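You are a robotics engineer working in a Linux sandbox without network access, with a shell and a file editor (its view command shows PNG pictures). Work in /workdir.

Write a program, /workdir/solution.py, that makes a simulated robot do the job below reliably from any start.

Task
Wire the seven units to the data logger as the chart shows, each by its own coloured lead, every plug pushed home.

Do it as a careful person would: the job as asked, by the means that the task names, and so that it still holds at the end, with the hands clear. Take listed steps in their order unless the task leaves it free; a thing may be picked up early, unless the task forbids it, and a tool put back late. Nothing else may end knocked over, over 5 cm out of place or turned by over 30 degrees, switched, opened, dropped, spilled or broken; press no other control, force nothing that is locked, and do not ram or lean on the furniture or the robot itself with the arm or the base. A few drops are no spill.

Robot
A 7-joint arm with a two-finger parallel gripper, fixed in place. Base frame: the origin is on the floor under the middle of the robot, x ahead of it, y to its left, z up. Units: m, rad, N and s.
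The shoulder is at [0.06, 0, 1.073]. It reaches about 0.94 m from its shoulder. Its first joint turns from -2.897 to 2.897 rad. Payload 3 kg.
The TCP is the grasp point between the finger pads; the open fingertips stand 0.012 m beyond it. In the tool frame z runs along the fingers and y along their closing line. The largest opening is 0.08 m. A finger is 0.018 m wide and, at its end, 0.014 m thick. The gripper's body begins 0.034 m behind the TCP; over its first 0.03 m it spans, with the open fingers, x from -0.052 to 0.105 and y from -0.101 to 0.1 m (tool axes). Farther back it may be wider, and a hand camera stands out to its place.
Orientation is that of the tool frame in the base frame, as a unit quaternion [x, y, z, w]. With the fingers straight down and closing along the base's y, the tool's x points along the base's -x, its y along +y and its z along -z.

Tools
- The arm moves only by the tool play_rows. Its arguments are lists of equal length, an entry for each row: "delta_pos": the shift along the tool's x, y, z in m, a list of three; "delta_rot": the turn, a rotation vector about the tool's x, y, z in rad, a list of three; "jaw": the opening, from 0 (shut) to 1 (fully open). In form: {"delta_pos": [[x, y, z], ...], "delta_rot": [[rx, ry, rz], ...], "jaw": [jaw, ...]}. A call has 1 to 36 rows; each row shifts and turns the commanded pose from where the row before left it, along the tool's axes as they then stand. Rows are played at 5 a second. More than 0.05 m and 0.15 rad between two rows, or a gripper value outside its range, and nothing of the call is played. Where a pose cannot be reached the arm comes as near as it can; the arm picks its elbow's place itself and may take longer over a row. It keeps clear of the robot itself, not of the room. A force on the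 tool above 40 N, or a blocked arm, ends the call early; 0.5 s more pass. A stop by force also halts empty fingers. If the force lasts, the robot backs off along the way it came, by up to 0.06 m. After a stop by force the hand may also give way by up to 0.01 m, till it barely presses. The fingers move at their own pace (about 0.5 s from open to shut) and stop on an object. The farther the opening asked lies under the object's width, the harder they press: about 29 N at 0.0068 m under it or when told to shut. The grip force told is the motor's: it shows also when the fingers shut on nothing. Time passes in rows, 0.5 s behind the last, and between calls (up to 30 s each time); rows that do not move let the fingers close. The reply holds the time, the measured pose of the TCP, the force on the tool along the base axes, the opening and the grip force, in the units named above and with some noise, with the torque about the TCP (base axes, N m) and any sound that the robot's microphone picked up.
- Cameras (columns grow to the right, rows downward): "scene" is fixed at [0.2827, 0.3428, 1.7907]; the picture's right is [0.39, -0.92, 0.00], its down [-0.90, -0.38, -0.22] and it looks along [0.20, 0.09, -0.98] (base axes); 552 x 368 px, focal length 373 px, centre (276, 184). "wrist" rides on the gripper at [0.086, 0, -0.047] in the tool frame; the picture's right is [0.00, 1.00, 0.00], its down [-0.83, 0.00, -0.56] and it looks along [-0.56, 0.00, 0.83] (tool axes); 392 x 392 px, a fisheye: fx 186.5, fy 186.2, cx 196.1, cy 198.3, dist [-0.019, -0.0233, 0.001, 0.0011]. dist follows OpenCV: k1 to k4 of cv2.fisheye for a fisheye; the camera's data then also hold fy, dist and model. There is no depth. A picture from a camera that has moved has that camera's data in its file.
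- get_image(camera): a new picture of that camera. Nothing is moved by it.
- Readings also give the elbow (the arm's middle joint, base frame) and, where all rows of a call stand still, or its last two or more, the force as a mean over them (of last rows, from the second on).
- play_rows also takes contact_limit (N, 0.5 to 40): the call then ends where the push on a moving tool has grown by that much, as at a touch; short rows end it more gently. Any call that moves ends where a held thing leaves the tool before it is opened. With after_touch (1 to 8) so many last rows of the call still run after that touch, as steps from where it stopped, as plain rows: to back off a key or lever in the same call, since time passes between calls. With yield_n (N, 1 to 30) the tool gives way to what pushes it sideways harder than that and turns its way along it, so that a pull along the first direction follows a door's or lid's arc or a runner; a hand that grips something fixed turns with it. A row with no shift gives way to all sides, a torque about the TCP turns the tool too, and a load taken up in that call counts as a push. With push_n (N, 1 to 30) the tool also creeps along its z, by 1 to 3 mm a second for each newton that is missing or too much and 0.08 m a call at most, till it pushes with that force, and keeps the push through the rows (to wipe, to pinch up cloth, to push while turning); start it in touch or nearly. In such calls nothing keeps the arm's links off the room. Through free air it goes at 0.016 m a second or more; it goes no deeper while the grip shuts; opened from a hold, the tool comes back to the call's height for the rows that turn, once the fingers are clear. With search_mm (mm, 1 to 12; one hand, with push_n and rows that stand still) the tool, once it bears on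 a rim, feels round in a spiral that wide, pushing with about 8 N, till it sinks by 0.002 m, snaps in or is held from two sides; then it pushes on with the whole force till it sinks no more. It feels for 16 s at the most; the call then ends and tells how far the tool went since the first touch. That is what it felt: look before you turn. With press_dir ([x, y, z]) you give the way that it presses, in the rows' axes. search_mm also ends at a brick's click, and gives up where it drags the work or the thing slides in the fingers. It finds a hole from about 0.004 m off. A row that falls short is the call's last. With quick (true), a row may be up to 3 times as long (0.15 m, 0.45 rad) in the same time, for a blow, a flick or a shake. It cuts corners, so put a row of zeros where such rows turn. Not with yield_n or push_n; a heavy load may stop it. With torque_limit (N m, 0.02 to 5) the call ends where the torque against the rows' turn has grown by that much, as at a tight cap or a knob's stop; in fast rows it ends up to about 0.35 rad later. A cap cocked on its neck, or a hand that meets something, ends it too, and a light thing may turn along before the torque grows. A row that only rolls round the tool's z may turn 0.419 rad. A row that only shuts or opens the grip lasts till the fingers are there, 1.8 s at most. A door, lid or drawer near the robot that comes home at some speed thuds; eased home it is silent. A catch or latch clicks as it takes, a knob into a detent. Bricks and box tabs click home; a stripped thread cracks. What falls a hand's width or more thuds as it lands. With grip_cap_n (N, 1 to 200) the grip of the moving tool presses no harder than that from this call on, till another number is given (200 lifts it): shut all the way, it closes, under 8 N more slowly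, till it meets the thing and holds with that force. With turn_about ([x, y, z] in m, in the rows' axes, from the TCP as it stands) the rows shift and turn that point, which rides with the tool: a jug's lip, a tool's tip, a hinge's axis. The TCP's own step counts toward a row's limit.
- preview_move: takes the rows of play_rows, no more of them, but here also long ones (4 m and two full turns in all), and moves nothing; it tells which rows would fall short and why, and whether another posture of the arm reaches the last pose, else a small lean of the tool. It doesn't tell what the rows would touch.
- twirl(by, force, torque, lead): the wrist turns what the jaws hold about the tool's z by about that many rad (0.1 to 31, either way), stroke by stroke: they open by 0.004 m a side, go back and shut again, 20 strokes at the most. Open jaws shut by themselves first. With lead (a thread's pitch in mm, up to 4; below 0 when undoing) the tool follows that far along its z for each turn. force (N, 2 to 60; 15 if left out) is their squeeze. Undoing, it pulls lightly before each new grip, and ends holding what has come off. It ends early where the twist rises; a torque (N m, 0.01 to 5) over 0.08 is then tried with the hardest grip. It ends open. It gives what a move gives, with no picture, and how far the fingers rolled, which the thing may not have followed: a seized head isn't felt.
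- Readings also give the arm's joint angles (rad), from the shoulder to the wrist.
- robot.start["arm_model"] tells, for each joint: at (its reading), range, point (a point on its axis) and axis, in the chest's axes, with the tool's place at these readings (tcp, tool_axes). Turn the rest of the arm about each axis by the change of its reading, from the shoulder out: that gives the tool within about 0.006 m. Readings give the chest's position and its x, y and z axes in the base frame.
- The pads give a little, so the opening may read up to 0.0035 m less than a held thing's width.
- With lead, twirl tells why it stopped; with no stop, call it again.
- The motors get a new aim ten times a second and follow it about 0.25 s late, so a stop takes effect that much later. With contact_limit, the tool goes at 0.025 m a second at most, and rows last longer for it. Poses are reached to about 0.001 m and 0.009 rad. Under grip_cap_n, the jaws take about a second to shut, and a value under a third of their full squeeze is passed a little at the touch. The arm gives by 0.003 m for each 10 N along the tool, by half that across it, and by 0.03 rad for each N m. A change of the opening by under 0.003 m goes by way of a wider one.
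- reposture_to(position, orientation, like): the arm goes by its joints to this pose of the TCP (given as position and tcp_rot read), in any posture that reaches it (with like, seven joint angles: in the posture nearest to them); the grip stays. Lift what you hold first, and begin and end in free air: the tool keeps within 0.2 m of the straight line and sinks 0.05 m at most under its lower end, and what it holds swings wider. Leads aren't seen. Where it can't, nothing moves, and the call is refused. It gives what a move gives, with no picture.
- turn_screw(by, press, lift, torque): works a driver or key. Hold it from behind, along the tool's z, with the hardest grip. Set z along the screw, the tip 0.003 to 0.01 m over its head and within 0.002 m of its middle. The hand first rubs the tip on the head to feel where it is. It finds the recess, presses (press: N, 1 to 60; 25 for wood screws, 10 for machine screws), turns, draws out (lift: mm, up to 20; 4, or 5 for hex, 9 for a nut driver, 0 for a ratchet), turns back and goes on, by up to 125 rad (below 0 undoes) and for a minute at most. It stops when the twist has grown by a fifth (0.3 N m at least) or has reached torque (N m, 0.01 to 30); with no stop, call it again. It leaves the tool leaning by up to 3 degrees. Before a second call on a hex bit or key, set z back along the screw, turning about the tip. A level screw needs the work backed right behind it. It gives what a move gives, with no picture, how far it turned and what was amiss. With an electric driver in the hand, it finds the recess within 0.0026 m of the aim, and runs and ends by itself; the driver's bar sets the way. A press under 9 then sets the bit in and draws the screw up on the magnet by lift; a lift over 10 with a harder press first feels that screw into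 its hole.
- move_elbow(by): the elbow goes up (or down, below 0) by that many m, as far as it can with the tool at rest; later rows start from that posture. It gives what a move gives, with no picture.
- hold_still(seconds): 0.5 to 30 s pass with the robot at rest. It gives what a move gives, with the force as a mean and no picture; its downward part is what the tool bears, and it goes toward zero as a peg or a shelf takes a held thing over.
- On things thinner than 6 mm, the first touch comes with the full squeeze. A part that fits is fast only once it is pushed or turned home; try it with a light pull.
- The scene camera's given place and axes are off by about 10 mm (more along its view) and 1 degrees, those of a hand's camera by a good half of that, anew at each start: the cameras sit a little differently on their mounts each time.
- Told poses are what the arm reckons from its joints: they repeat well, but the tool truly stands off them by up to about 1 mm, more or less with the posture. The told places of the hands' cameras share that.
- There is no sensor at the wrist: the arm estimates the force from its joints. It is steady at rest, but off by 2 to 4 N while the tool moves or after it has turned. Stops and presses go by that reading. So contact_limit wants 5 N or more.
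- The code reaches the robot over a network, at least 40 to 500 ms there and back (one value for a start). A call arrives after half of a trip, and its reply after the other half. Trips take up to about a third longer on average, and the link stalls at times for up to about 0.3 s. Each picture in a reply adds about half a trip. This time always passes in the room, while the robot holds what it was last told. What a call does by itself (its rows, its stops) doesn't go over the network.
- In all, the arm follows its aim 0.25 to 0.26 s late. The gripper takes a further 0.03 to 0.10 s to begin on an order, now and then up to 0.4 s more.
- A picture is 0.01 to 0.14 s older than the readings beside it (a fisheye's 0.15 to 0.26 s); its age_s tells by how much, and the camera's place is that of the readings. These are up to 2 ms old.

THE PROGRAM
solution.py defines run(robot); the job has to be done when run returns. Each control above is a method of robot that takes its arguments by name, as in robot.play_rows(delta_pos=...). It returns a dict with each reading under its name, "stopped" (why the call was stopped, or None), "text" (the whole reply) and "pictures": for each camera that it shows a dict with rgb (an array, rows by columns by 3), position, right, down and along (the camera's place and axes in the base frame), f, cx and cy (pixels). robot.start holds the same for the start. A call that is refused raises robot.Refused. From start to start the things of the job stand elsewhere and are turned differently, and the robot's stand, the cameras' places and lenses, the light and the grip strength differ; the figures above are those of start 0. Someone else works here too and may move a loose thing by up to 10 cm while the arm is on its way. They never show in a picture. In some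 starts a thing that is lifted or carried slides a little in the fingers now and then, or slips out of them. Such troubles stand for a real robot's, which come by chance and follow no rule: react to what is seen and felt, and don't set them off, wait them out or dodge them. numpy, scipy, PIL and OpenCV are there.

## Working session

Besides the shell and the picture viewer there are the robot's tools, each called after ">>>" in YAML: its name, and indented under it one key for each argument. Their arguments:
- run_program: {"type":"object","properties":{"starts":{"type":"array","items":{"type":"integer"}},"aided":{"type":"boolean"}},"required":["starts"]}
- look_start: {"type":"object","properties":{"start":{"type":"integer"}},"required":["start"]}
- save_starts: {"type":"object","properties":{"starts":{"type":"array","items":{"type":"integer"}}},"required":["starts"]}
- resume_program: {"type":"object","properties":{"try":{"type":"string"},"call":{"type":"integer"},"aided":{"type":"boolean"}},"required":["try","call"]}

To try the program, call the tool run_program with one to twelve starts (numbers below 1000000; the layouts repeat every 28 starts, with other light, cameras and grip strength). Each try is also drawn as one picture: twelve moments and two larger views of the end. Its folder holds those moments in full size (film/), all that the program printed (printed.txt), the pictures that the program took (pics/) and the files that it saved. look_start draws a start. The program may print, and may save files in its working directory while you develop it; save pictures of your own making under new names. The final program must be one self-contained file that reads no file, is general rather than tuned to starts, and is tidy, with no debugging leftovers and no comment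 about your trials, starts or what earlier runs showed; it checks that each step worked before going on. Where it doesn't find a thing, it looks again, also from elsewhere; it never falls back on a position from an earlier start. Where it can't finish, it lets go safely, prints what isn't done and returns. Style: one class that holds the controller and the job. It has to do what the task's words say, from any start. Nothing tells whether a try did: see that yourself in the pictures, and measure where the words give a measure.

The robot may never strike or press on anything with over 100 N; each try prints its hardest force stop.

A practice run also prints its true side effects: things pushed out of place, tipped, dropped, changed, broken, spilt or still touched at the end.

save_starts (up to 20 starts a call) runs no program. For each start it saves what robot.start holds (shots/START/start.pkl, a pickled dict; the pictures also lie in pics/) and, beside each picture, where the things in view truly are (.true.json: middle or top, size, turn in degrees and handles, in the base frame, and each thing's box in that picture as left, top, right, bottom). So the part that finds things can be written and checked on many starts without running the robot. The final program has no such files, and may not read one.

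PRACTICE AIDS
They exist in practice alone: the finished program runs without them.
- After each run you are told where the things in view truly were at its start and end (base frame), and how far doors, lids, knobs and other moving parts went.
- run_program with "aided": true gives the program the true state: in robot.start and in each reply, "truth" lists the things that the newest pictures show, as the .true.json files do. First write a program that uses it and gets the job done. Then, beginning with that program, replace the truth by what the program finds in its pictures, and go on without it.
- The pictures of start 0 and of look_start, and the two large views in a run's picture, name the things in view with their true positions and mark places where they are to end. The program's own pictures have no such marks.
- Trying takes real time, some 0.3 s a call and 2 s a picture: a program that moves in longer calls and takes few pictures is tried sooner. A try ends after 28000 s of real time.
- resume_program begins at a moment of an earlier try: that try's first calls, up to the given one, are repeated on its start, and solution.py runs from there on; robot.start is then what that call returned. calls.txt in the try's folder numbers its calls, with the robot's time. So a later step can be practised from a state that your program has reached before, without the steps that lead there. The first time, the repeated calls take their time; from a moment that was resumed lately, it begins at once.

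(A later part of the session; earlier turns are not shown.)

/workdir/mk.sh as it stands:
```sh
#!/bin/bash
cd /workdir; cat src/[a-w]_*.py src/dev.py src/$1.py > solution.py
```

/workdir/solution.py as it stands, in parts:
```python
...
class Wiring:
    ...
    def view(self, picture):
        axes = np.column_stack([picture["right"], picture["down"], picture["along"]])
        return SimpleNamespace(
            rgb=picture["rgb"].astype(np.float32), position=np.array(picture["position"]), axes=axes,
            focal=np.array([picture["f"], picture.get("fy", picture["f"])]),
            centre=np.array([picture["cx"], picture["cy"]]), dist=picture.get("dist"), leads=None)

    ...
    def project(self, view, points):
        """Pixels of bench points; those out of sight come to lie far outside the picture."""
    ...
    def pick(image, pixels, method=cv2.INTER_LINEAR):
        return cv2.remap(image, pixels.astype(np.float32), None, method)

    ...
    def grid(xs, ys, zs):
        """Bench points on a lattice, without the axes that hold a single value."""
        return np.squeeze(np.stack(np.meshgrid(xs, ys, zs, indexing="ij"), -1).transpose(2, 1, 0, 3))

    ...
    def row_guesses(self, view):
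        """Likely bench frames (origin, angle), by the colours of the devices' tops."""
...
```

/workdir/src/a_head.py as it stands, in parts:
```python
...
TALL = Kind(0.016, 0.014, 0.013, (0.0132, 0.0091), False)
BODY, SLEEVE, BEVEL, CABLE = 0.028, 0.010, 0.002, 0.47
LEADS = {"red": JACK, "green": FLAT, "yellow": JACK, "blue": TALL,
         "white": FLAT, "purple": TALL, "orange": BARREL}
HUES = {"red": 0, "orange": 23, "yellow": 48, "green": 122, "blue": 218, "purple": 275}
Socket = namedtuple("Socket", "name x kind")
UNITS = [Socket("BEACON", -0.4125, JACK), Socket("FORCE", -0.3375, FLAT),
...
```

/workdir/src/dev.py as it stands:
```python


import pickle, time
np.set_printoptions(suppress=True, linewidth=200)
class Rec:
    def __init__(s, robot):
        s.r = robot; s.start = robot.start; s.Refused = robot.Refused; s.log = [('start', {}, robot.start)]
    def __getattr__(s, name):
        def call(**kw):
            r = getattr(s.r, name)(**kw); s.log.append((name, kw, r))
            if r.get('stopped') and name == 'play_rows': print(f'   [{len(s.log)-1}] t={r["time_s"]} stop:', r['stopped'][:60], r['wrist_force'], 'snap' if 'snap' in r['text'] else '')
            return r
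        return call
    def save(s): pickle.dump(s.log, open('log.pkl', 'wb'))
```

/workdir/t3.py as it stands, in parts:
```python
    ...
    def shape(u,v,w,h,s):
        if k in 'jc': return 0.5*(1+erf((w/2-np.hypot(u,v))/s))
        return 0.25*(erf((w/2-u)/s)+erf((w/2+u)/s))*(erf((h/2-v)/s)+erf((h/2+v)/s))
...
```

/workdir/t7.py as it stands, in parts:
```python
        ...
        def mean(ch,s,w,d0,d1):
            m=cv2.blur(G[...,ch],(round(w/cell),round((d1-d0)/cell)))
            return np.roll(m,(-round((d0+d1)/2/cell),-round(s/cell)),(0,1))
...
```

View /workdir/v/a.png

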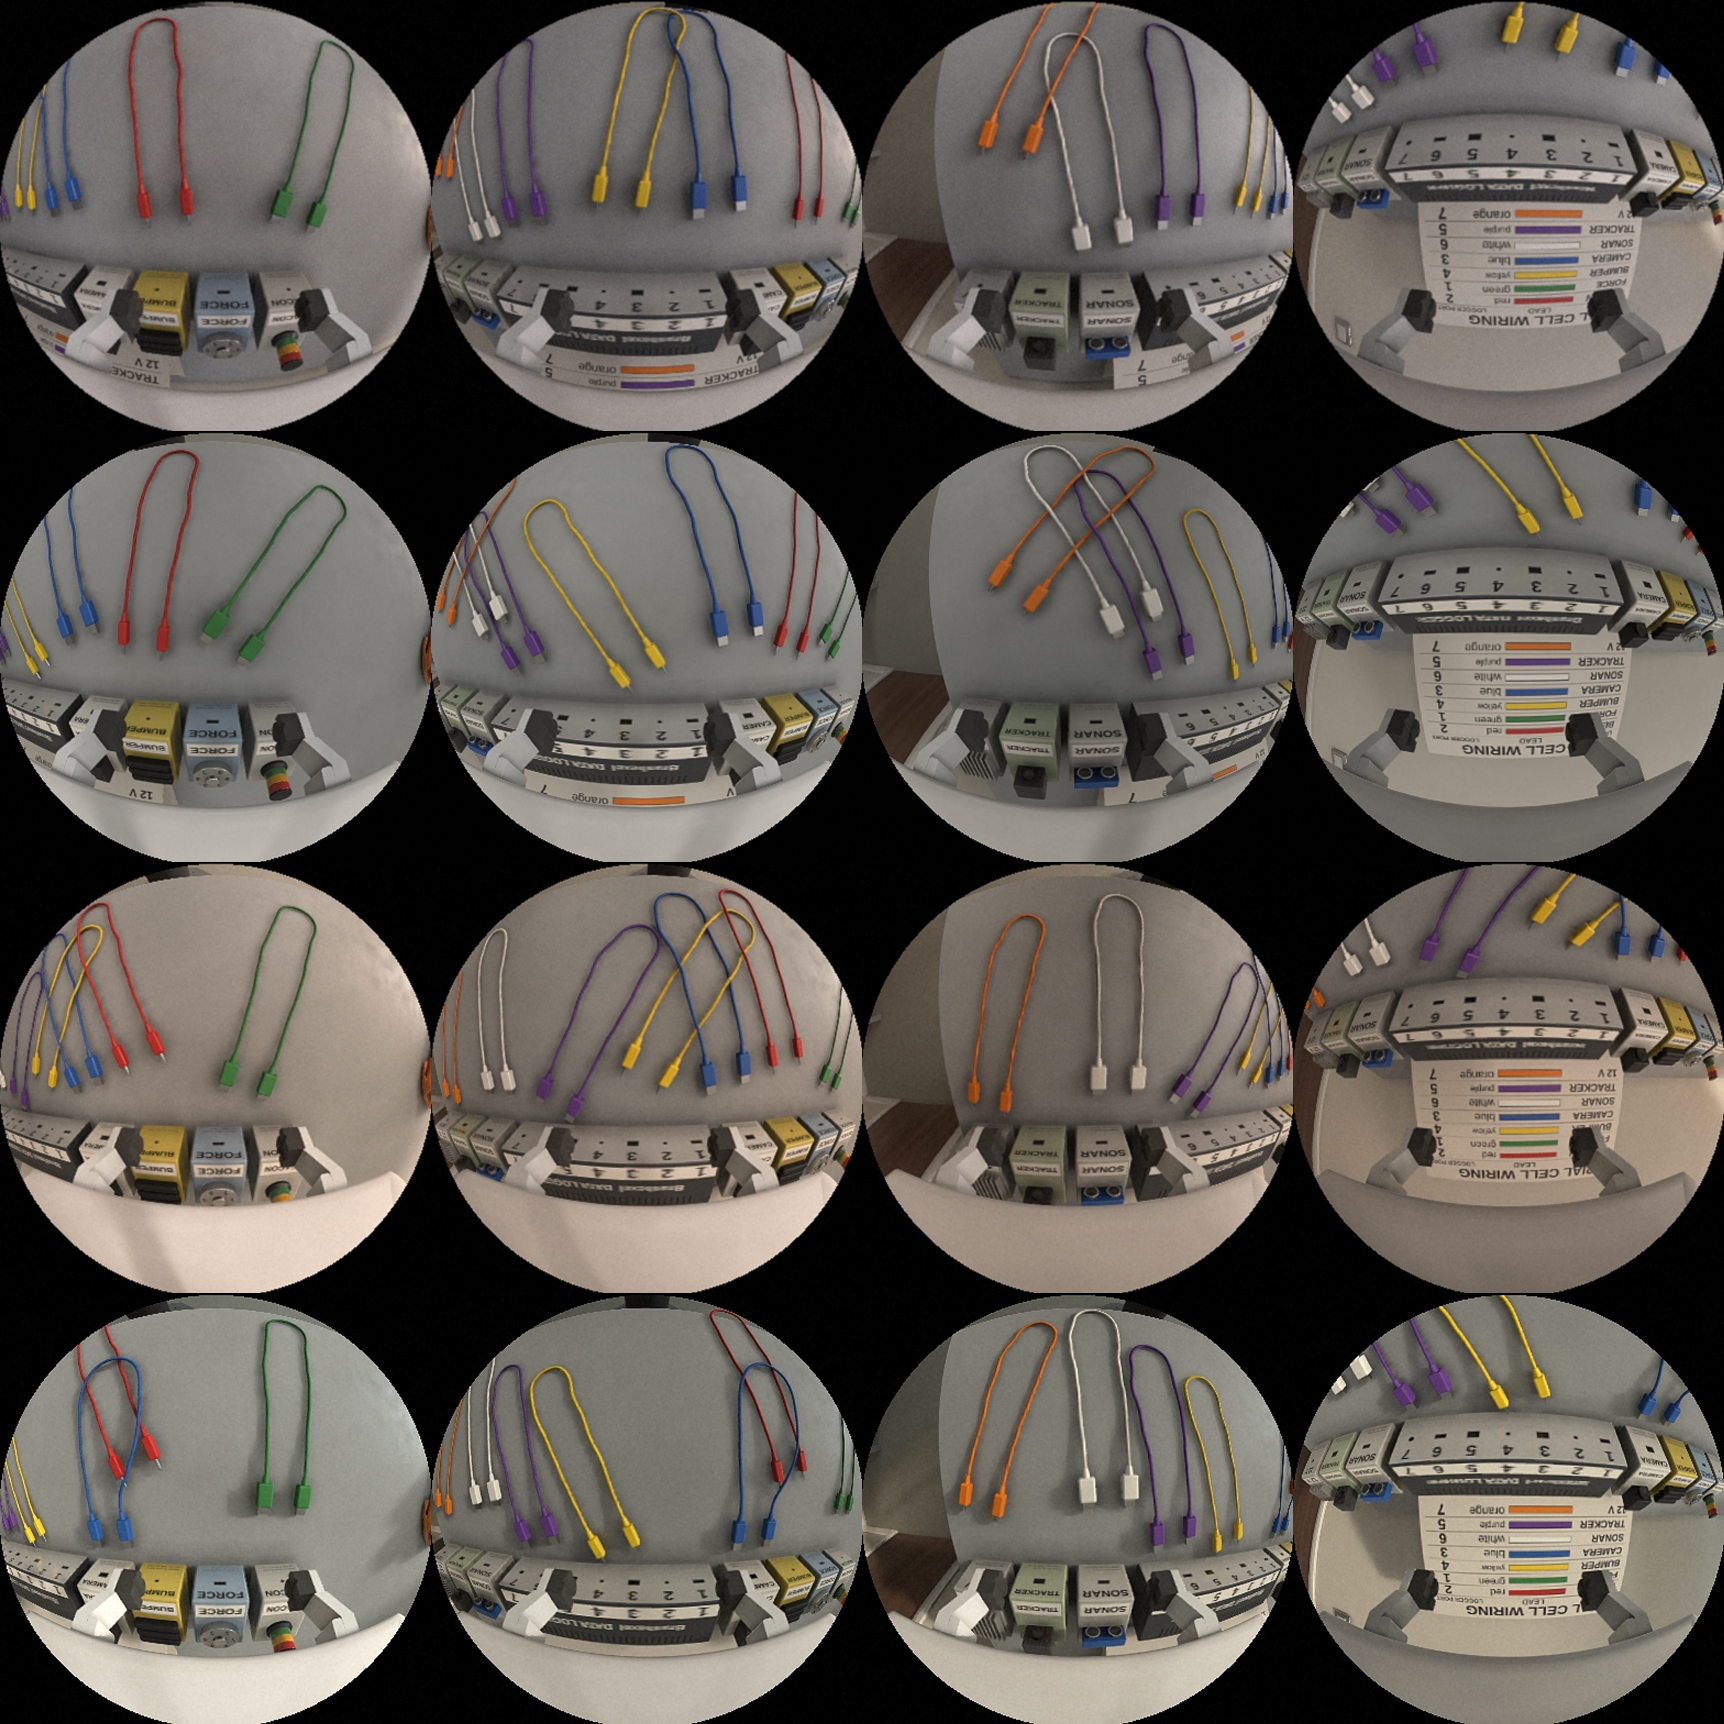

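```bash
cd /workdir && cat runs/005_start0/solution.py | tail -60; ls runs/005_start0/*.pkl runs/006_start0/*.pkl; cat lib1.py
```

```text
        e=np.array(s.last['position'])-p
        ea=(Rot.from_quat(s.last['tcp_rot'])*Rot.from_matrix(R).inv()).as_rotvec()
        print('go',p.round(4),'err',(e*1000).round(1),ea.round(4),s.last['stopped'],list(s.last.get('pictures',{})),s.last['time_s'],s.last['wrist_force'])
        return s.last
    def pic(s,cam='wrist'):
        r=s.r.get_image(camera=cam)
        pickle.dump((r,s.last),open(f'pic{s.n:03d}.pkl','wb')); s.n+=1
        return r
def toolR(n,tilt):
    # tool x away from the devices (-n); tilt>0 leans the fingers toward n
    n=np.array([n[0],n[1],0.]);n/=np.linalg.norm(n);up=np.array([0,0,1.])
    z=-up*np.cos(tilt)+n*np.sin(tilt); x=-n*np.cos(tilt)-up*np.sin(tilt)
    return np.column_stack([x,np.cross(z,x),z])
up=np.array([0,0,1.])
def rz(v,t): return Rot.from_rotvec([0,0,t]).apply(v)
def brief(r):
    return ' | '.join(l for l in r['text'].split('\n') if not l.startswith(('joint','elbow','chest','tcp_rot','stops so')))
def run(robot):
    m=M(robot)
    O=np.array([0.6562,0.4477,0.7814]);a=np.array([0.7055,-0.7087,0]);a/=np.linalg.norm(a);n=np.cross(up,a)
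    S=np.array([-412.5,-337.5,-262.5,-187.5,-114,-76,-38,0,38,76,114,187.5,262.5,337.5])/1000
    T=0.26
    def still(j=1.0,k=2):
        m.last=robot.play_rows(delta_pos=[[0,0,0]]*k,delta_rot=[[0,0,0]]*k,jaw=[j]*k)
    def plugs(col):
        tr=m.pic()['truth']; lead=[t for t in tr if t['name']==col+' lead'][0]
        return [t for t in tr if t['name']==col+' plug'],lead
    def rel(p): return ((np.array(p)-Q)@np.array([a,n,up]).T*1000).round(1)
    m.go(O-0.2*n-0.25*a+0.15*up,toolR(n,0))
    for col,j,TL,mode in [('green',1,0.009,'plain'),('green',4,0.009,'search'),('red',0,0.014,'plain'),('red',5,0.014,'search'),('blue',3,0.013,'search'),('blue',6,0.013,'plain')]:
        print('=====',col,j,mode)
        ps,lead=plugs(col); print(ps)
        t=[t for t in ps if t['centre'][2]<0.76][0]
        c=np.array(t['centre']);h=rz([1,0,0],np.radians(t['yaw']+90))
        if h@(c-lead['centre'])<0: h=-h
        tot=t['size'][2];H=t['size'][1]
        front=c+h*(tot/2-TL); g=front-0.017*h; g[2]=0.7555
        m.go(g+0.07*up,toolR(h,T),jaw=0.4)
        m.go(g+0.015*up,jaw=0.4); m.go(g,jaw=0.4,step=0.008)
        still(0,1); print(brief(m.last))
        m.go(g+0.06*up,jaw=0)
        Q=O+S[j]*a; dz=0.7555-(0.74+H/2)
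        home=Q-0.017*n+dz*up
        m.go(home-(TL+0.03)*n+0.02*up,toolR(n,T),jaw=0,step=0.03)
        m.go(home-(TL+0.02)*n+0.01*a,jaw=0); still(0); m.pic()
        off=0.002*a if mode=='search' else 0*a
        m.go(home-(TL+0.002)*n+off,jaw=0,step=0.01); still(0); r=m.pic(); print([t for t in r['truth'] if t['name']==col+' plug'])
        print('home',rel(home),'at',rel(m.last['position']))
        d=(m.R.T@n)
        if mode=='plain':
            k=int((TL+0.006)/0.001)
            m.last=robot.play_rows(delta_pos=[(d*0.001).tolist()]*k,delta_rot=[[0,0,0]]*k,jaw=[0]*k,contact_limit=15)
        else:
            m.last=robot.play_rows(delta_pos=[[0,0,0]]*2,delta_rot=[[0,0,0]]*2,jaw=[0]*2,push_n=15,search_mm=4,press_dir=d.tolist())
        print(brief(m.last),rel(m.last['position'])); m.sync()
        still(0); r=m.pic(); print(brief(m.last),[t for t in r['truth'] if t['name']==col+' plug'])
        still(0.35,1); m.sync()
        m.go(m.p+0.04*up-0.02*n,jaw=0.35); m.pic()
        m.go(m.p+0.08*up-0.08*n,jaw=0.35)
    m.go(O-0.2*n+0.15*up,toolR(n,0));m.pic('scene')
runs/005_start0/pic000.pkl
runs/005_start0/pic001.pkl
runs/005_start0/pic002.pkl
runs/005_start0/pic003.pkl
runs/005_start0/pic004.pkl
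runs/005_start0/pic005.pkl
runs/005_start0/pic006.pkl
runs/005_start0/pic007.pkl
runs/005_start0/pic008.pkl
runs/005_start0/pic009.pkl
runs/005_start0/pic010.pkl
runs/005_start0/pic011.pkl
runs/005_start0/pic012.pkl
runs/005_start0/pic013.pkl
runs/005_start0/pic014.pkl
runs/005_start0/pic015.pkl
runs/005_start0/pic016.pkl
runs/005_start0/pic017.pkl
runs/005_start0/pic018.pkl
runs/005_start0/pic019.pkl
runs/005_start0/pic020.pkl
runs/005_start0/pic021.pkl
runs/005_start0/pic022.pkl
runs/005_start0/pic023.pkl
runs/005_start0/pic024.pkl
runs/005_start0/pic025.pkl
runs/005_start0/pic026.pkl
runs/005_start0/pic027.pkl
runs/005_start0/pic028.pkl
runs/005_start0/pic029.pkl
runs/005_start0/pic030.pkl
runs/006_start0/pic000.pkl
runs/006_start0/pic001.pkl
runs/006_start0/pic002.pkl
runs/006_start0/pic003.pkl
runs/006_start0/pic004.pkl
runs/006_start0/pic005.pkl
import numpy as np, pickle
from scipy.spatial.transform import Rotation as Rot
np.set_printoptions(suppress=True,linewidth=200)
up=np.array([0,0,1.])
S=np.array([-412.5,-337.5,-262.5,-187.5,-114,-76,-38,0,38,76,114,187.5,262.5,337.5])/1000
def hd(p): return np.array([-np.sin(p),np.cos(p),0])
def tool(psi,tilt):
    h=hd(psi); z=-up*np.cos(tilt)+h*np.sin(tilt); x=-h*np.cos(tilt)-up*np.sin(tilt)
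    return np.column_stack([x,np.cross(z,x),z])
class M:
    def __init__(s,robot,O,a):
        a=np.array(a)/np.linalg.norm(a); s.O=np.array(O); s.B=np.column_stack([a,np.cross(up,a),up])
        s.r=robot; s.last=robot.start; s.sync(); s.n=0; s.jaw=1.0
    def meas(s): return s.B.T@(np.array(s.last['position'])-s.O), s.B.T@Rot.from_quat(s.last['tcp_rot']).as_matrix()
    def sync(s): s.p,s.R=s.meas()
    def show(s,tag=''):
        r=s.last;t=[l for l in r['text'].split('\n') if l.startswith(('heard','the tool','stopped'))]
        print(tag,r['time_s'],(s.meas()[0]*1000).round(1),'F',(s.B.T@r.get('mean force',r['wrist_force'])).round(1),r['width'],[x[:70] for x in t])
    def go(s,*wps,jaw=None,step=0.04,**kw):
        if jaw is not None: s.jaw=jaw
        dp=[];dr=[]
        for w in wps:
            p=np.array(w[0],float);R=s.R if w[1] is None else w[1];st=w[2] if len(w)>2 else step
            rv=Rot.from_matrix(s.R.T@R).as_rotvec()
            n=int(max(1,np.ceil(np.linalg.norm(p-s.p)/st),np.ceil(np.linalg.norm(rv)/0.13)));Rc=s.R
            for i in range(n):
                dp.append((Rc.T@(p-s.p)/n).tolist()); dr.append((rv/n).tolist()); Rc=Rc@Rot.from_rotvec(rv/n).as_matrix()
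            s.p,s.R=p,R
        for k in range(0,len(dp),36):
            s.last=s.r.play_rows(delta_pos=dp[k:k+36],delta_rot=dr[k:k+36],jaw=[s.jaw]*len(dp[k:k+36]),**kw)
            if s.last['stopped']: s.show('STOP'); s.sync(); return False
        if np.linalg.norm(s.meas()[0]-s.p)>0.0015 and np.linalg.norm(s.last['wrist_force'])<5: s.show('resync'); s.sync()
        return True
    def still(s,jaw=None,k=1,**kw):
        if jaw is not None: s.jaw=jaw
        s.last=s.r.play_rows(delta_pos=[[0,0,0]]*k,delta_rot=[[0,0,0]]*k,jaw=[s.jaw]*k,**kw)
    def pic(s,cam='wrist'):
        r=s.r.get_image(camera=cam)
        pickle.dump((r,s.last),open(f'pic{s.n:03d}.pkl','wb')); s.n+=1
        return r
    def plugs(s,col):
        tr=s.last['truth']; lead=[t for t in tr if t['name']==col+' lead'][0]; out=[]
        for t in tr:
            if t['name']==col+' plug':
                c=np.array(t['centre']);y=np.radians(t['yaw']+90);h=np.array([np.cos(y),np.sin(y),0])
                if h@(c-lead['centre'])<0: h=-h
                h=s.B.T@h; out.append((s.B.T@(c-s.O),np.arctan2(-h[0],h[1]),t['tilt'],np.diff(t['foot_top_z'])[0]))
        return sorted(out,key=lambda t:t[0][0])
    def tell(s,col): print('   ',col,[((c*1000).round().tolist(),round(np.degrees(p)),t,round(h*1000)) for c,p,t,h in s.plugs(col)])
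```

```bash
cd /workdir && python3 - <<'E'
import pickle,cv2,numpy as np
ims=[]
for k in (1,2,3,11,12,13,21,22,23):
    r=pickle.load(open(f'runs/005_start0/pic{k:03d}.pkl','rb'))[0]['pictures']['wrist']['rgb']
    ims.append(cv2.resize(r[170:310,126:266,::-1],None,fx=3.4,fy=3.4,interpolation=cv2.INTER_CUBIC))
r=pickle.load(open(f'runs/006_start0/pic002.pkl','rb'))[0]['pictures']['wrist']['rgb']
cv2.imwrite('v/a.png',np.vstack([np.hstack(ims[i:i+3]) for i in (0,3,6)]))
cv2.imwrite('v/b.png',cv2.resize(r[:,:,::-1],None,fx=2,fy=2,interpolation=cv2.INTER_CUBIC))
E
```

```text
(no output)
```

View /workdir/v/a.png

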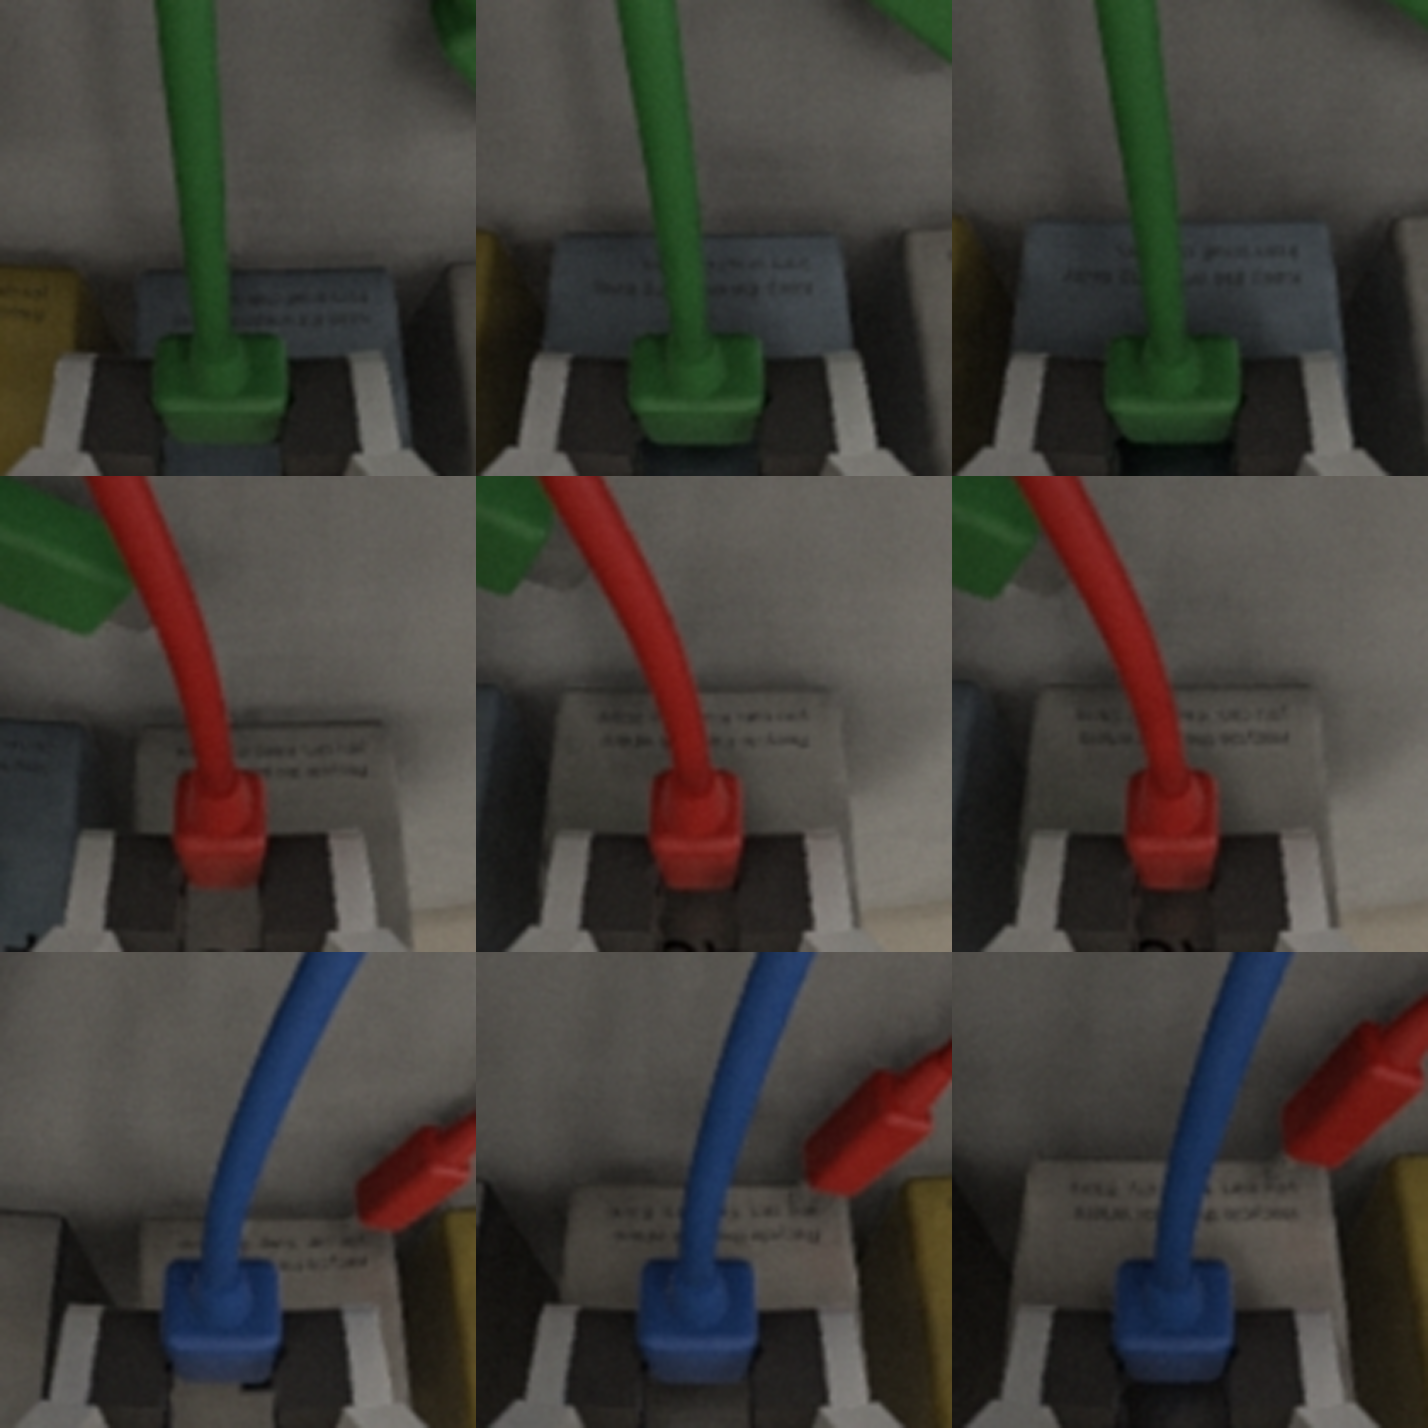

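```bash
cd /workdir && cat > t10.py <<'E'
from geo import *
import solution as S, types, sys
from scipy.signal import find_peaks
for s in range(28):
    st=pickle.load(open(f'shots/{s}/start.pkl','rb'))
    w=S.Wiring(types.SimpleNamespace(start=st))
    w.origin,w.axes=w.row_guesses(w.view(st['pictures']['scene']))[0]
    v=w.view(st['pictures']['wrist'])
    px=w.project(v,w.grid(np.arange(-0.44,0.36,0.001),np.arange(-0.31,-0.04,0.001),0.005))
    f=w.pick(v.rgb,px); ok=(f.sum(2)>40)&(px[...,1]<245)
    if ok.sum()<1000: print(s,'none');continue
    med=np.median(f[ok],0); b=f/med
    hsv=cv2.cvtColor(b.astype(np.float32),cv2.COLOR_RGB2HSV)
    ch=hsv[...,1]*hsv[...,2]
    m=ok&(hsv[...,1]>0.4)
    h=(hsv[...,0][m]+30)%360-30
    out=[]
    for lo,hi in ((-30,11),(11,35),(35,80),(80,170),(170,245),(245,330)):
        k=(h>lo)&(h<hi)
        out.append('%4.0f±%2.0f s%.2f c%.2f'%(np.median(h[k]),h[k].std(),np.percentile(hsv[...,1][m][k],85),np.percentile(ch[m][k],85)) if k.sum()>200 else ' '*19)
    print('%2d'%s,med.round(),'|'.join(out),'tab ch %.2f'%np.percentile(ch[ok],70), 'wh %.2f'%np.percentile(b.min(2)[ok],99.7))
E
python3 t10.py
```

```text
 0 [124. 118. 112.]    3± 1 s0.62 c0.64|  23± 2 s0.75 c1.02|  46± 1 s0.70 c0.97|                   | 221± 1 s0.62 c0.60| 270± 1 s0.50 c0.45 tab ch 0.04 wh 1.48
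 1 [143. 130. 119.]    3± 1 s0.69 c0.88|                   |  48± 1 s0.64 c0.96| 121± 2 s0.46 c0.43| 220± 1 s0.65 c0.71|                    tab ch 0.04 wh 1.21
 2 [91. 90. 82.]    3± 4 s0.69 c0.82|  24± 1 s0.74 c1.24|  47± 1 s0.68 c1.14| 122± 4 s0.55 c0.42| 219± 1 s0.65 c0.73| 270± 2 s0.54 c0.55 tab ch 0.04 wh 1.57
 3 [125. 123. 122.]    3± 1 s0.68 c0.58|                   |  46± 1 s0.70 c1.03|                   | 220± 1 s0.60 c0.61| 270± 1 s0.49 c0.47 tab ch 0.03 wh 1.45
 4 [95. 93. 91.]    2± 1 s0.63 c0.69|  21± 2 s0.71 c0.88|  45± 1 s0.64 c1.04|                   | 221± 1 s0.60 c0.71| 269± 1 s0.49 c0.47 tab ch 0.04 wh 1.36
 5 [115. 116. 116.]    2± 1 s0.72 c0.66|  23± 2 s0.75 c1.01|  46± 1 s0.71 c1.08|                   | 220± 1 s0.64 c0.64| 270± 1 s0.50 c0.47 tab ch 0.02 wh 1.51
 6 [134. 127. 114.]    1± 3 s0.67 c0.88|  23± 2 s0.74 c1.17|  48± 1 s0.69 c1.13| 126± 1 s0.48 c0.47| 219± 1 s0.69 c0.83| 272± 2 s0.52 c0.56 tab ch 0.07 wh 1.50
 7 [116. 111. 108.]    1± 1 s0.60 c0.68|                   |  45± 1 s0.62 c0.91|                   | 222± 1 s0.59 c0.63| 267± 1 s0.47 c0.42 tab ch 0.04 wh 1.42
 8 [97. 89. 81.]    2± 1 s0.69 c1.09|                   |  46± 1 s0.72 c1.08| 124± 4 s0.48 c0.61| 220± 1 s0.67 c0.76| 270± 2 s0.52 c0.47 tab ch 0.05 wh 1.57
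 9 [111. 116. 112.]    3± 2 s0.69 c0.94|                   |  45± 1 s0.69 c1.13| 121± 1 s0.44 c0.44| 219± 1 s0.62 c0.65| 268± 1 s0.51 c0.48 tab ch 0.06 wh 1.30
10 [124. 121. 117.]    2± 1 s0.72 c0.69|  23± 2 s0.72 c0.96|  46± 1 s0.70 c1.07| 123± 2 s0.49 c0.35| 220± 1 s0.63 c0.67| 270± 1 s0.51 c0.48 tab ch 0.03 wh 1.51
11 [150. 146. 147.]    1± 1 s0.66 c0.79|                   |  47± 1 s0.70 c0.99|                   | 220± 1 s0.62 c0.69| 271± 1 s0.51 c0.42 tab ch 0.02 wh 1.19
12 [127. 125. 122.]    2± 0 s0.68 c0.70|                   |                   | 123± 1 s0.47 c0.41|                   |                    tab ch 0.03 wh 1.09
13 [122. 116. 109.]    2± 1 s0.70 c0.70|  20± 1 s0.45 c0.58|  45± 1 s0.66 c0.95|                   | 221± 1 s0.63 c0.54| 270± 1 s0.50 c0.49 tab ch 0.03 wh 1.52
14 [130. 128. 119.]    2± 3 s0.73 c0.94|                   |                   | 124± 2 s0.51 c0.44| 219± 1 s0.67 c0.74|                    tab ch 0.03 wh 1.09
15 [116. 135. 135.]    1± 2 s0.62 c0.56|                   |  46± 1 s0.65 c0.93|                   | 219± 1 s0.63 c0.59| 268± 2 s0.50 c0.46 tab ch 0.05 wh 1.47
16 [137. 128. 119.]    2± 1 s0.67 c0.87|                   |  47± 1 s0.79 c1.12| 121± 1 s0.42 c0.40| 221± 1 s0.63 c0.70| 269± 1 s0.48 c0.46 tab ch 0.03 wh 1.16
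17 [123. 118. 117.]    2± 1 s0.59 c0.59|  22± 1 s0.69 c0.92|  47± 1 s0.62 c0.87|                   | 221± 1 s0.61 c0.64| 270± 1 s0.50 c0.45 tab ch 0.04 wh 1.26
18 [108. 106.  96.]    3± 1 s0.66 c0.51|  22± 1 s0.72 c0.99|  45± 1 s0.67 c0.79|                   | 220± 1 s0.65 c0.59|                    tab ch 0.04 wh 1.33
19 [141. 134. 122.]    2± 4 s0.65 c0.73|                   |  48± 1 s0.65 c0.87| 127± 1 s0.44 c0.41| 220± 1 s0.65 c0.71| 268± 3 s0.47 c0.41 tab ch 0.06 wh 1.41
20 [117. 118. 117.]                    |  22± 2 s0.75 c1.05|                   |                   | 220± 1 s0.61 c0.56| 271± 1 s0.48 c0.44 tab ch 0.02 wh 1.51
21 [138. 130. 121.]    3± 1 s0.67 c0.67|  23± 2 s0.74 c1.00|  47± 1 s0.64 c0.94| 119± 3 s0.44 c0.32| 221± 1 s0.61 c0.65| 270± 1 s0.48 c0.45 tab ch 0.03 wh 1.46
22 [131. 131. 126.]    2± 1 s0.66 c0.82|                   |  46± 1 s0.71 c1.05| 123± 1 s0.43 c0.40| 220± 0 s0.62 c0.67| 270± 1 s0.50 c0.45 tab ch 0.03 wh 1.44
23 [90. 85. 75.]    4± 2 s0.68 c0.83|                   |  46± 1 s0.64 c0.92|                   | 221± 1 s0.63 c0.80| 270± 1 s0.54 c0.49 tab ch 0.03 wh 1.30
24 [107. 107. 100.]                    |  22± 2 s0.77 c1.09|  45± 1 s0.74 c1.12|                   | 221± 1 s0.63 c0.66| 270± 1 s0.51 c0.51 tab ch 0.02 wh 1.56
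25 [134. 134. 127.]    2± 1 s0.66 c0.82|                   |  46± 2 s0.71 c1.09| 122± 2 s0.44 c0.41| 220± 2 s0.62 c0.70| 270± 1 s0.51 c0.45 tab ch 0.02 wh 1.45
26 [145. 143. 140.]    1± 3 s0.67 c0.80|                   |  47± 2 s0.72 c1.00| 123± 2 s0.43 c0.39| 220± 1 s0.65 c0.69|                    tab ch 0.03 wh 1.15
27 [115. 118. 118.]    1± 1 s0.66 c0.81|                   |  46± 1 s0.71 c1.11| 124± 1 s0.44 c0.42| 220± 1 s0.65 c0.70| 269± 1 s0.50 c0.46 tab ch 0.03 wh 1.19
```

```bash
cd /workdir && sed -i 's/^HUES = .*/HUES = {"red": 2, "orange": 23, "yellow": 46, "green": 123, "blue": 220, "purple": 270}/' src/a_head.py && cat > src/f_plugs.py <<'E'
    # ---------------------------------------------------------------- seeing leads and plugs

    def lead_masks(self, view):
        """For each lead, how surely each pixel of a hand's picture shows it."""
        if view.leads is None:
            ground = self.grid(np.arange(-0.44, 0.36, 0.004), np.arange(-0.3, -0.02, 0.004), 0.0)
            table = self.pick(view.rgb, self.project(view, ground)).reshape(-1, 3)
            rgb = view.rgb / np.median(table[table.sum(1) > 40], 0)
            hue, depth, light = cv2.split(cv2.cvtColor(rgb, cv2.COLOR_RGB2HSV))
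            depth = depth * light / (light + 0.15)
            nearest = np.argmin([np.abs((hue - own + 180) % 360 - 180) for own in HUES.values()], 0)
            view.leads = {}
            for i, colour in enumerate(HUES):
                own = depth * (nearest == i)
                full = np.maximum(cv2.dilate(own, np.ones((5, 5))), 0.36)
                view.leads[colour] = np.clip(2 * own / full - 0.5, 0, 1)
            pale = rgb.min(2)
            usual = cv2.medianBlur(np.clip(pale * 100, 0, 255).astype(np.uint8), 61) / np.float32(100)
            view.leads["white"] = np.clip((pale / (usual + 0.01) - 1.08) / 0.14, 0, 1) * (depth < 0.2)
        return view.leads

    def foreign(self, view, colour):
        masks = self.lead_masks(view)
        return np.max([masks[other] for other in LEADS if other != colour], 0)

    @staticmethod
    def plug_parts(kind):
        """Corner points of a plug's body and of its sleeve; y points to the tip."""
        half = np.array([kind.width, BODY, kind.height]) / 2
        body = [signs * (half - BEVEL * (1 - edge)) for signs in product((-1, 1), repeat=3) for edge in np.eye(3)]
        sleeve = [[radius * np.cos(a), y, radius * np.sin(a)] for a in np.arange(8) * np.pi / 4
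                  for radius, y in ((0.004, -BODY / 2), (0.002, -BODY / 2 - 1.6 * SLEEVE))]
        return np.array(body), np.array(sleeve)

    def outside(self, view, points, pixels):
        """How far the pixels lie outside the outline of a convex part."""
        corners = self.project(view, points)
        corners = corners[cv2.convexHull(corners.astype(np.float32), returnPoints=False)[:, 0]]
        normals = (np.roll(corners, -1, 0) - corners)[:, ::-1] * [1, -1]
        normals /= np.linalg.norm(normals, axis=1, keepdims=True) + 1e-9
        return (pixels @ normals.T - (corners * normals).sum(1)).max(1)

    def patch(self, view, colour, centre):
        """The pixels round a place, how much they show of a lead and how little others hide it."""
        middle = self.project(view, centre)
        reach = 0.036 * view.focal[0] / np.linalg.norm(centre - self.eye(view)[0])
        rows, columns = np.indices(view.rgb.shape[:2])
        near = np.hypot(columns - middle[0], rows - middle[1]) < reach
        hidden = cv2.dilate(self.foreign(view, colour), np.ones((2, 2)))
        return np.column_stack([columns[near], rows[near]]), self.lead_masks(view)[colour][near], 1 - hidden[near]

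    def fit_plug(self, views, plug, spread, steps=25):
        """The plug, shifted and turned in its own axes within about the spread, that best fits the pictures."""
        parts, spread = self.plug_parts(LEADS[plug.colour]), np.array(spread)
        patches = [self.patch(view, plug.colour, plug.centre) for view in views]

        def posed(units):
            change = units * spread
            return (plug.centre + plug.axes @ change[:3], plug.axes @ Rotation.from_rotvec(change[3:]).as_matrix())

        def distances(units):
            centre, axes = posed(units)
            return np.hstack([[self.outside(view, centre + part @ axes.T, pixels) for part in parts]
                              for view, (pixels, _, _) in zip(views, patches)])

        def misses(units):
            return np.r_[(0.5 - 0.5 * np.tanh(distances(units).min(0)) - shown) * clear, units]

        shown, clear = (np.concatenate([patch[i] for patch in patches]) for i in (1, 2))
        fit = least_squares(misses, np.zeros(6), diff_step=1e-3, max_nfev=steps, ftol=1e-3)
        body, sleeve = distances(fit.x)
        fill, tail, spill = ((shown * clear)[area].sum() / (clear[area].sum() + 1) for area in (
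            body < -0.5, (sleeve < 0) & (body > 1), (body > 1) & (body < 4) & (sleeve > 1)))
        return Plug(plug.colour, *posed(fit.x), fill + 0.5 * tail - spill - 0.5)

    def lying_plugs(self, view, colour):
        """The plugs of one lead that lie on the table in a picture, the surest first."""
        eye, level = self.eye(view)[0], LEADS[colour].height / 2
        ground = self.grid(eye[0] + np.arange(-0.24, 0.24, 0.001), np.arange(-0.35, -0.004, 0.001), level)
        pixels = self.project(view, ground)
        disc = cv2.getStructuringElement(cv2.MORPH_ELLIPSE, (13, 13)).astype(np.float32)
        own, other = (cv2.filter2D(self.pick(mask, pixels), -1, disc / disc.sum())
                      for mask in (self.lead_masks(view)[colour], self.foreign(view, colour)))
        thick = cv2.dilate(np.uint8((own > 0.4) & (own > 0.75 * (1 - other))), np.ones((5, 5)))
        count, labels = cv2.connectedComponents(thick)
        found = []
        for label in range(1, count):
            spots = ground[labels == label]
            if not 60 < len(spots) < 2500:
                continue
            along = np.linalg.svd(spots - spots.mean(0), full_matrices=False)[2][0]
            heading = np.arctan2(-along[0], along[1])
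            guesses = [Plug(colour, spots.mean(0), Rotation.from_euler("z", heading + turn).as_matrix(), 0)
                       for turn in np.arange(4) * np.pi / 2]
            found += [self.fit_plug([view], guess, [0.01, 0.01, 1e-4, 1e-3, 1e-3, 0.8]) for guess in guesses]
        plugs = []
        for plug in sorted(found, key=lambda plug: -plug.match):
            if plug.match > 0.3 and all(np.linalg.norm(plug.centre - other.centre) > 0.016 for other in plugs):
                plugs.append(plug)
        return plugs[:2]

E
python3 - <<'E'
s=open('/workdir/src/a_head.py').read()
s=s.replace('BODY, SLEEVE, BEVEL, CABLE = 0.028, 0.010, 0.002, 0.47','BODY, SLEEVE, BEVEL, CABLE = 0.028, 0.010, 0.0012, 0.47')
s=s.replace('Socket = namedtuple("Socket", "name x kind")','Plug = namedtuple("Plug", "colour centre axes match")\nSocket = namedtuple("Socket", "name x kind")')
open('/workdir/src/a_head.py','w').write(s)
E
cat > off.py <<'E'
from geo import *
import solution as S, types, sys, time
def load(d):
    log=pickle.load(open(d+'/log.pkl','rb'))
    w=S.Wiring(types.SimpleNamespace(start=log[0][2]))
    w.origin,w.axes,w.mount=pickle.load(open(d+'/cal.pkl','rb'))
    return w,log
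def hdg(axes): return np.degrees(np.arctan2(-axes[0,1],axes[1,1]))
def draw(w,v,plugs,sc=3,img=None):
    im=cv2.resize(np.clip(v.rgb[...,::-1] if img is None else img,0,255).astype(np.uint8),None,fx=sc,fy=sc,interpolation=cv2.INTER_CUBIC)
    for p in plugs:
        for part in w.plug_parts(S.LEADS[p.colour]):
            c=(w.project(v,p.centre+part@p.axes.T)+0.5)*sc-0.5
            cv2.polylines(im,[(cv2.convexHull(c.astype(np.float32))*16).astype(np.int32)],True,(255,255,0),1,cv2.LINE_AA,4)
    return im
COL={'red':(0,0,255),'green':(0,200,0),'yellow':(0,255,255),'blue':(255,80,0),'white':(255,255,255),'purple':(200,0,160),'orange':(0,128,255)}
def maskimg(w,v): return sum(m[...,None]*np.array(COL[c],np.float32) for c,m in w.lead_masks(v).items())
E
cat > t11.py <<'E'
from off import *
ims=[]
for s in (17,10,1,14):
    w,log=load(f'runs/008_start{s}')
    pics=[r['pictures']['wrist'] for n,k,r in log if n=='get_image'][-4:-1]
    for p in pics:
        v=w.view(p); t=time.time(); pl=[q for c in S.LEADS for q in w.lying_plugs(v,c)]
        print(s,'%.1fs'%(time.time()-t),[(q.colour[:3],*(q.centre[:2]*1000).round().astype(int).tolist(),round(hdg(q.axes)),round(float(q.match),2)) for q in pl])
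        ims.append(draw(w,v,pl,2,maskimg(w,v))[:560])
cv2.imwrite('v/a.png',np.vstack([np.hstack(ims[i:i+3]) for i in (0,3,6,9)]))
E
./mk.sh x1; python3 t11.py
```

```text
17 1.9s [('red', -250, -90, 5, 0.96), ('red', -297, -95, 5, 0.95), ('gre', -400, -93, -14, 0.85), ('gre', -446, -81, -13, 0.8), ('blu', -149, -113, 10, 0.95), ('blu', -93, -139, -161, 0.36)]
17 4.1s [('red', -250, -90, 7, 0.86), ('yel', 1, -109, -12, 0.94), ('yel', -44, -104, -10, 0.93), ('blu', -103, -103, 4, 0.88), ('blu', -149, -112, 11, 0.86), ('whi', 170, -61, 11, 0.97), ('whi', -52, -304, -10, 0.66), ('pur', 78, -93, 5, 0.95), ('pur', 126, -89, 5, 0.95)]
17 4.0s [('yel', 2, -110, -9, 0.85), ('whi', 217, -52, 11, 0.92), ('whi', 170, -61, 12, 0.89), ('pur', 127, -89, 6, 0.86), ('pur', 80, -93, 7, 0.79), ('ora', 268, -160, -21, 0.96), ('ora', 317, -170, -21, 0.96)]
10 1.5s [('red', -235, -95, -10, 0.95), ('red', -282, -88, -9, 0.94), ('gre', -341, -103, -33, 0.93), ('gre', -381, -77, -32, 0.91), ('blu', -187, -120, 16, 0.96), ('blu', -141, -106, 16, 0.95)]
10 3.7s [('red', -282, -87, -7, 0.89), ('red', -235, -95, -8, 0.89), ('yel', -30, -42, 32, 0.96), ('yel', -70, -68, 32, 0.95), ('blu', -141, -106, 17, 0.93), ('blu', -187, -120, 17, 0.92), ('whi', 130, -131, 24, 0.92), ('whi', 174, -110, 26, 0.87), ('pur', 121, -62, 24, 0.95), ('pur', 76, -82, 22, 0.94), ('ora', 155, -260, 154, 0.43)]
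10 2.9s [('yel', -30, -43, 34, 0.88), ('whi', 172, -108, 27, 0.94), ('whi', 127, -129, 27, 0.81), ('pur', 76, -82, 23, 0.91), ('pur', 120, -62, 26, 0.89), ('ora', 253, -131, -37, 0.97), ('ora', 292, -160, -36, 0.97)]
1 3.6s [('red', -266, -115, 22, 0.96), ('red', -219, -101, 20, 0.95), ('gre', -351, -76, -16, 0.92), ('gre', -397, -62, -16, 0.9), ('yel', -114, -242, 165, 0.75), ('yel', -95, -102, 162, 0.52), ('blu', -128, -75, 17, 0.97), ('blu', -175, -89, 12, 0.95), ('whi', -126, -199, 176, 0.47), ('whi', -170, -303, 113, 0.34)]
1 2.9s [('red', -219, -100, 22, 0.84), ('red', -267, -114, 24, 0.82), ('yel', -38, -98, -27, 0.95), ('yel', -81, -74, -29, 0.94), ('blu', -175, -89, 13, 0.92), ('blu', -129, -75, 16, 0.91), ('whi', 143, -69, -1, 0.96), ('whi', 191, -70, 0, 0.91), ('pur', 38, -33, -30, 0.93), ('pur', 78, -59, -30, 0.92)]
1 1.9s [('whi', 190, -69, 0, 0.84), ('whi', 141, -68, 2, 0.78), ('pur', 78, -58, -29, 0.86), ('pur', 37, -33, -29, 0.84), ('ora', 354, -52, -14, 0.94), ('ora', 308, -40, -14, 0.94)]
14 3.4s [('red', -260, -150, 22, 0.97), ('red', -216, -131, 23, 0.96), ('gre', -435, -96, 0, 0.9), ('gre', -387, -97, -1, 0.89), ('blu', -170, -50, 4, 0.95), ('blu', -217, -53, 3, 0.95), ('whi', -402, -130, -179, 0.61), ('whi', -207, -212, -170, 0.48)]
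14 4.3s [('red', -217, -131, 24, 0.87), ('red', -260, -150, 22, 0.61), ('yel', -34, -46, 22, 0.93), ('yel', 11, -28, 23, 0.9), ('blu', -217, -52, 3, 0.92), ('blu', -170, -50, 4, 0.89), ('whi', 160, -105, 6, 0.96), ('whi', -192, -215, 10, 0.61), ('pur', 119, -47, 11, 0.96), ('pur', 72, -57, 12, 0.96)]
14 4.2s [('yel', 10, -28, 24, 0.82), ('whi', 207, -101, 5, 0.9), ('whi', 158, -105, 7, 0.89), ('pur', 118, -47, 13, 0.91), ('pur', 70, -56, 13, 0.85), ('ora', 357, -98, -18, 0.95), ('ora', 311, -84, -18, 0.95)]
```

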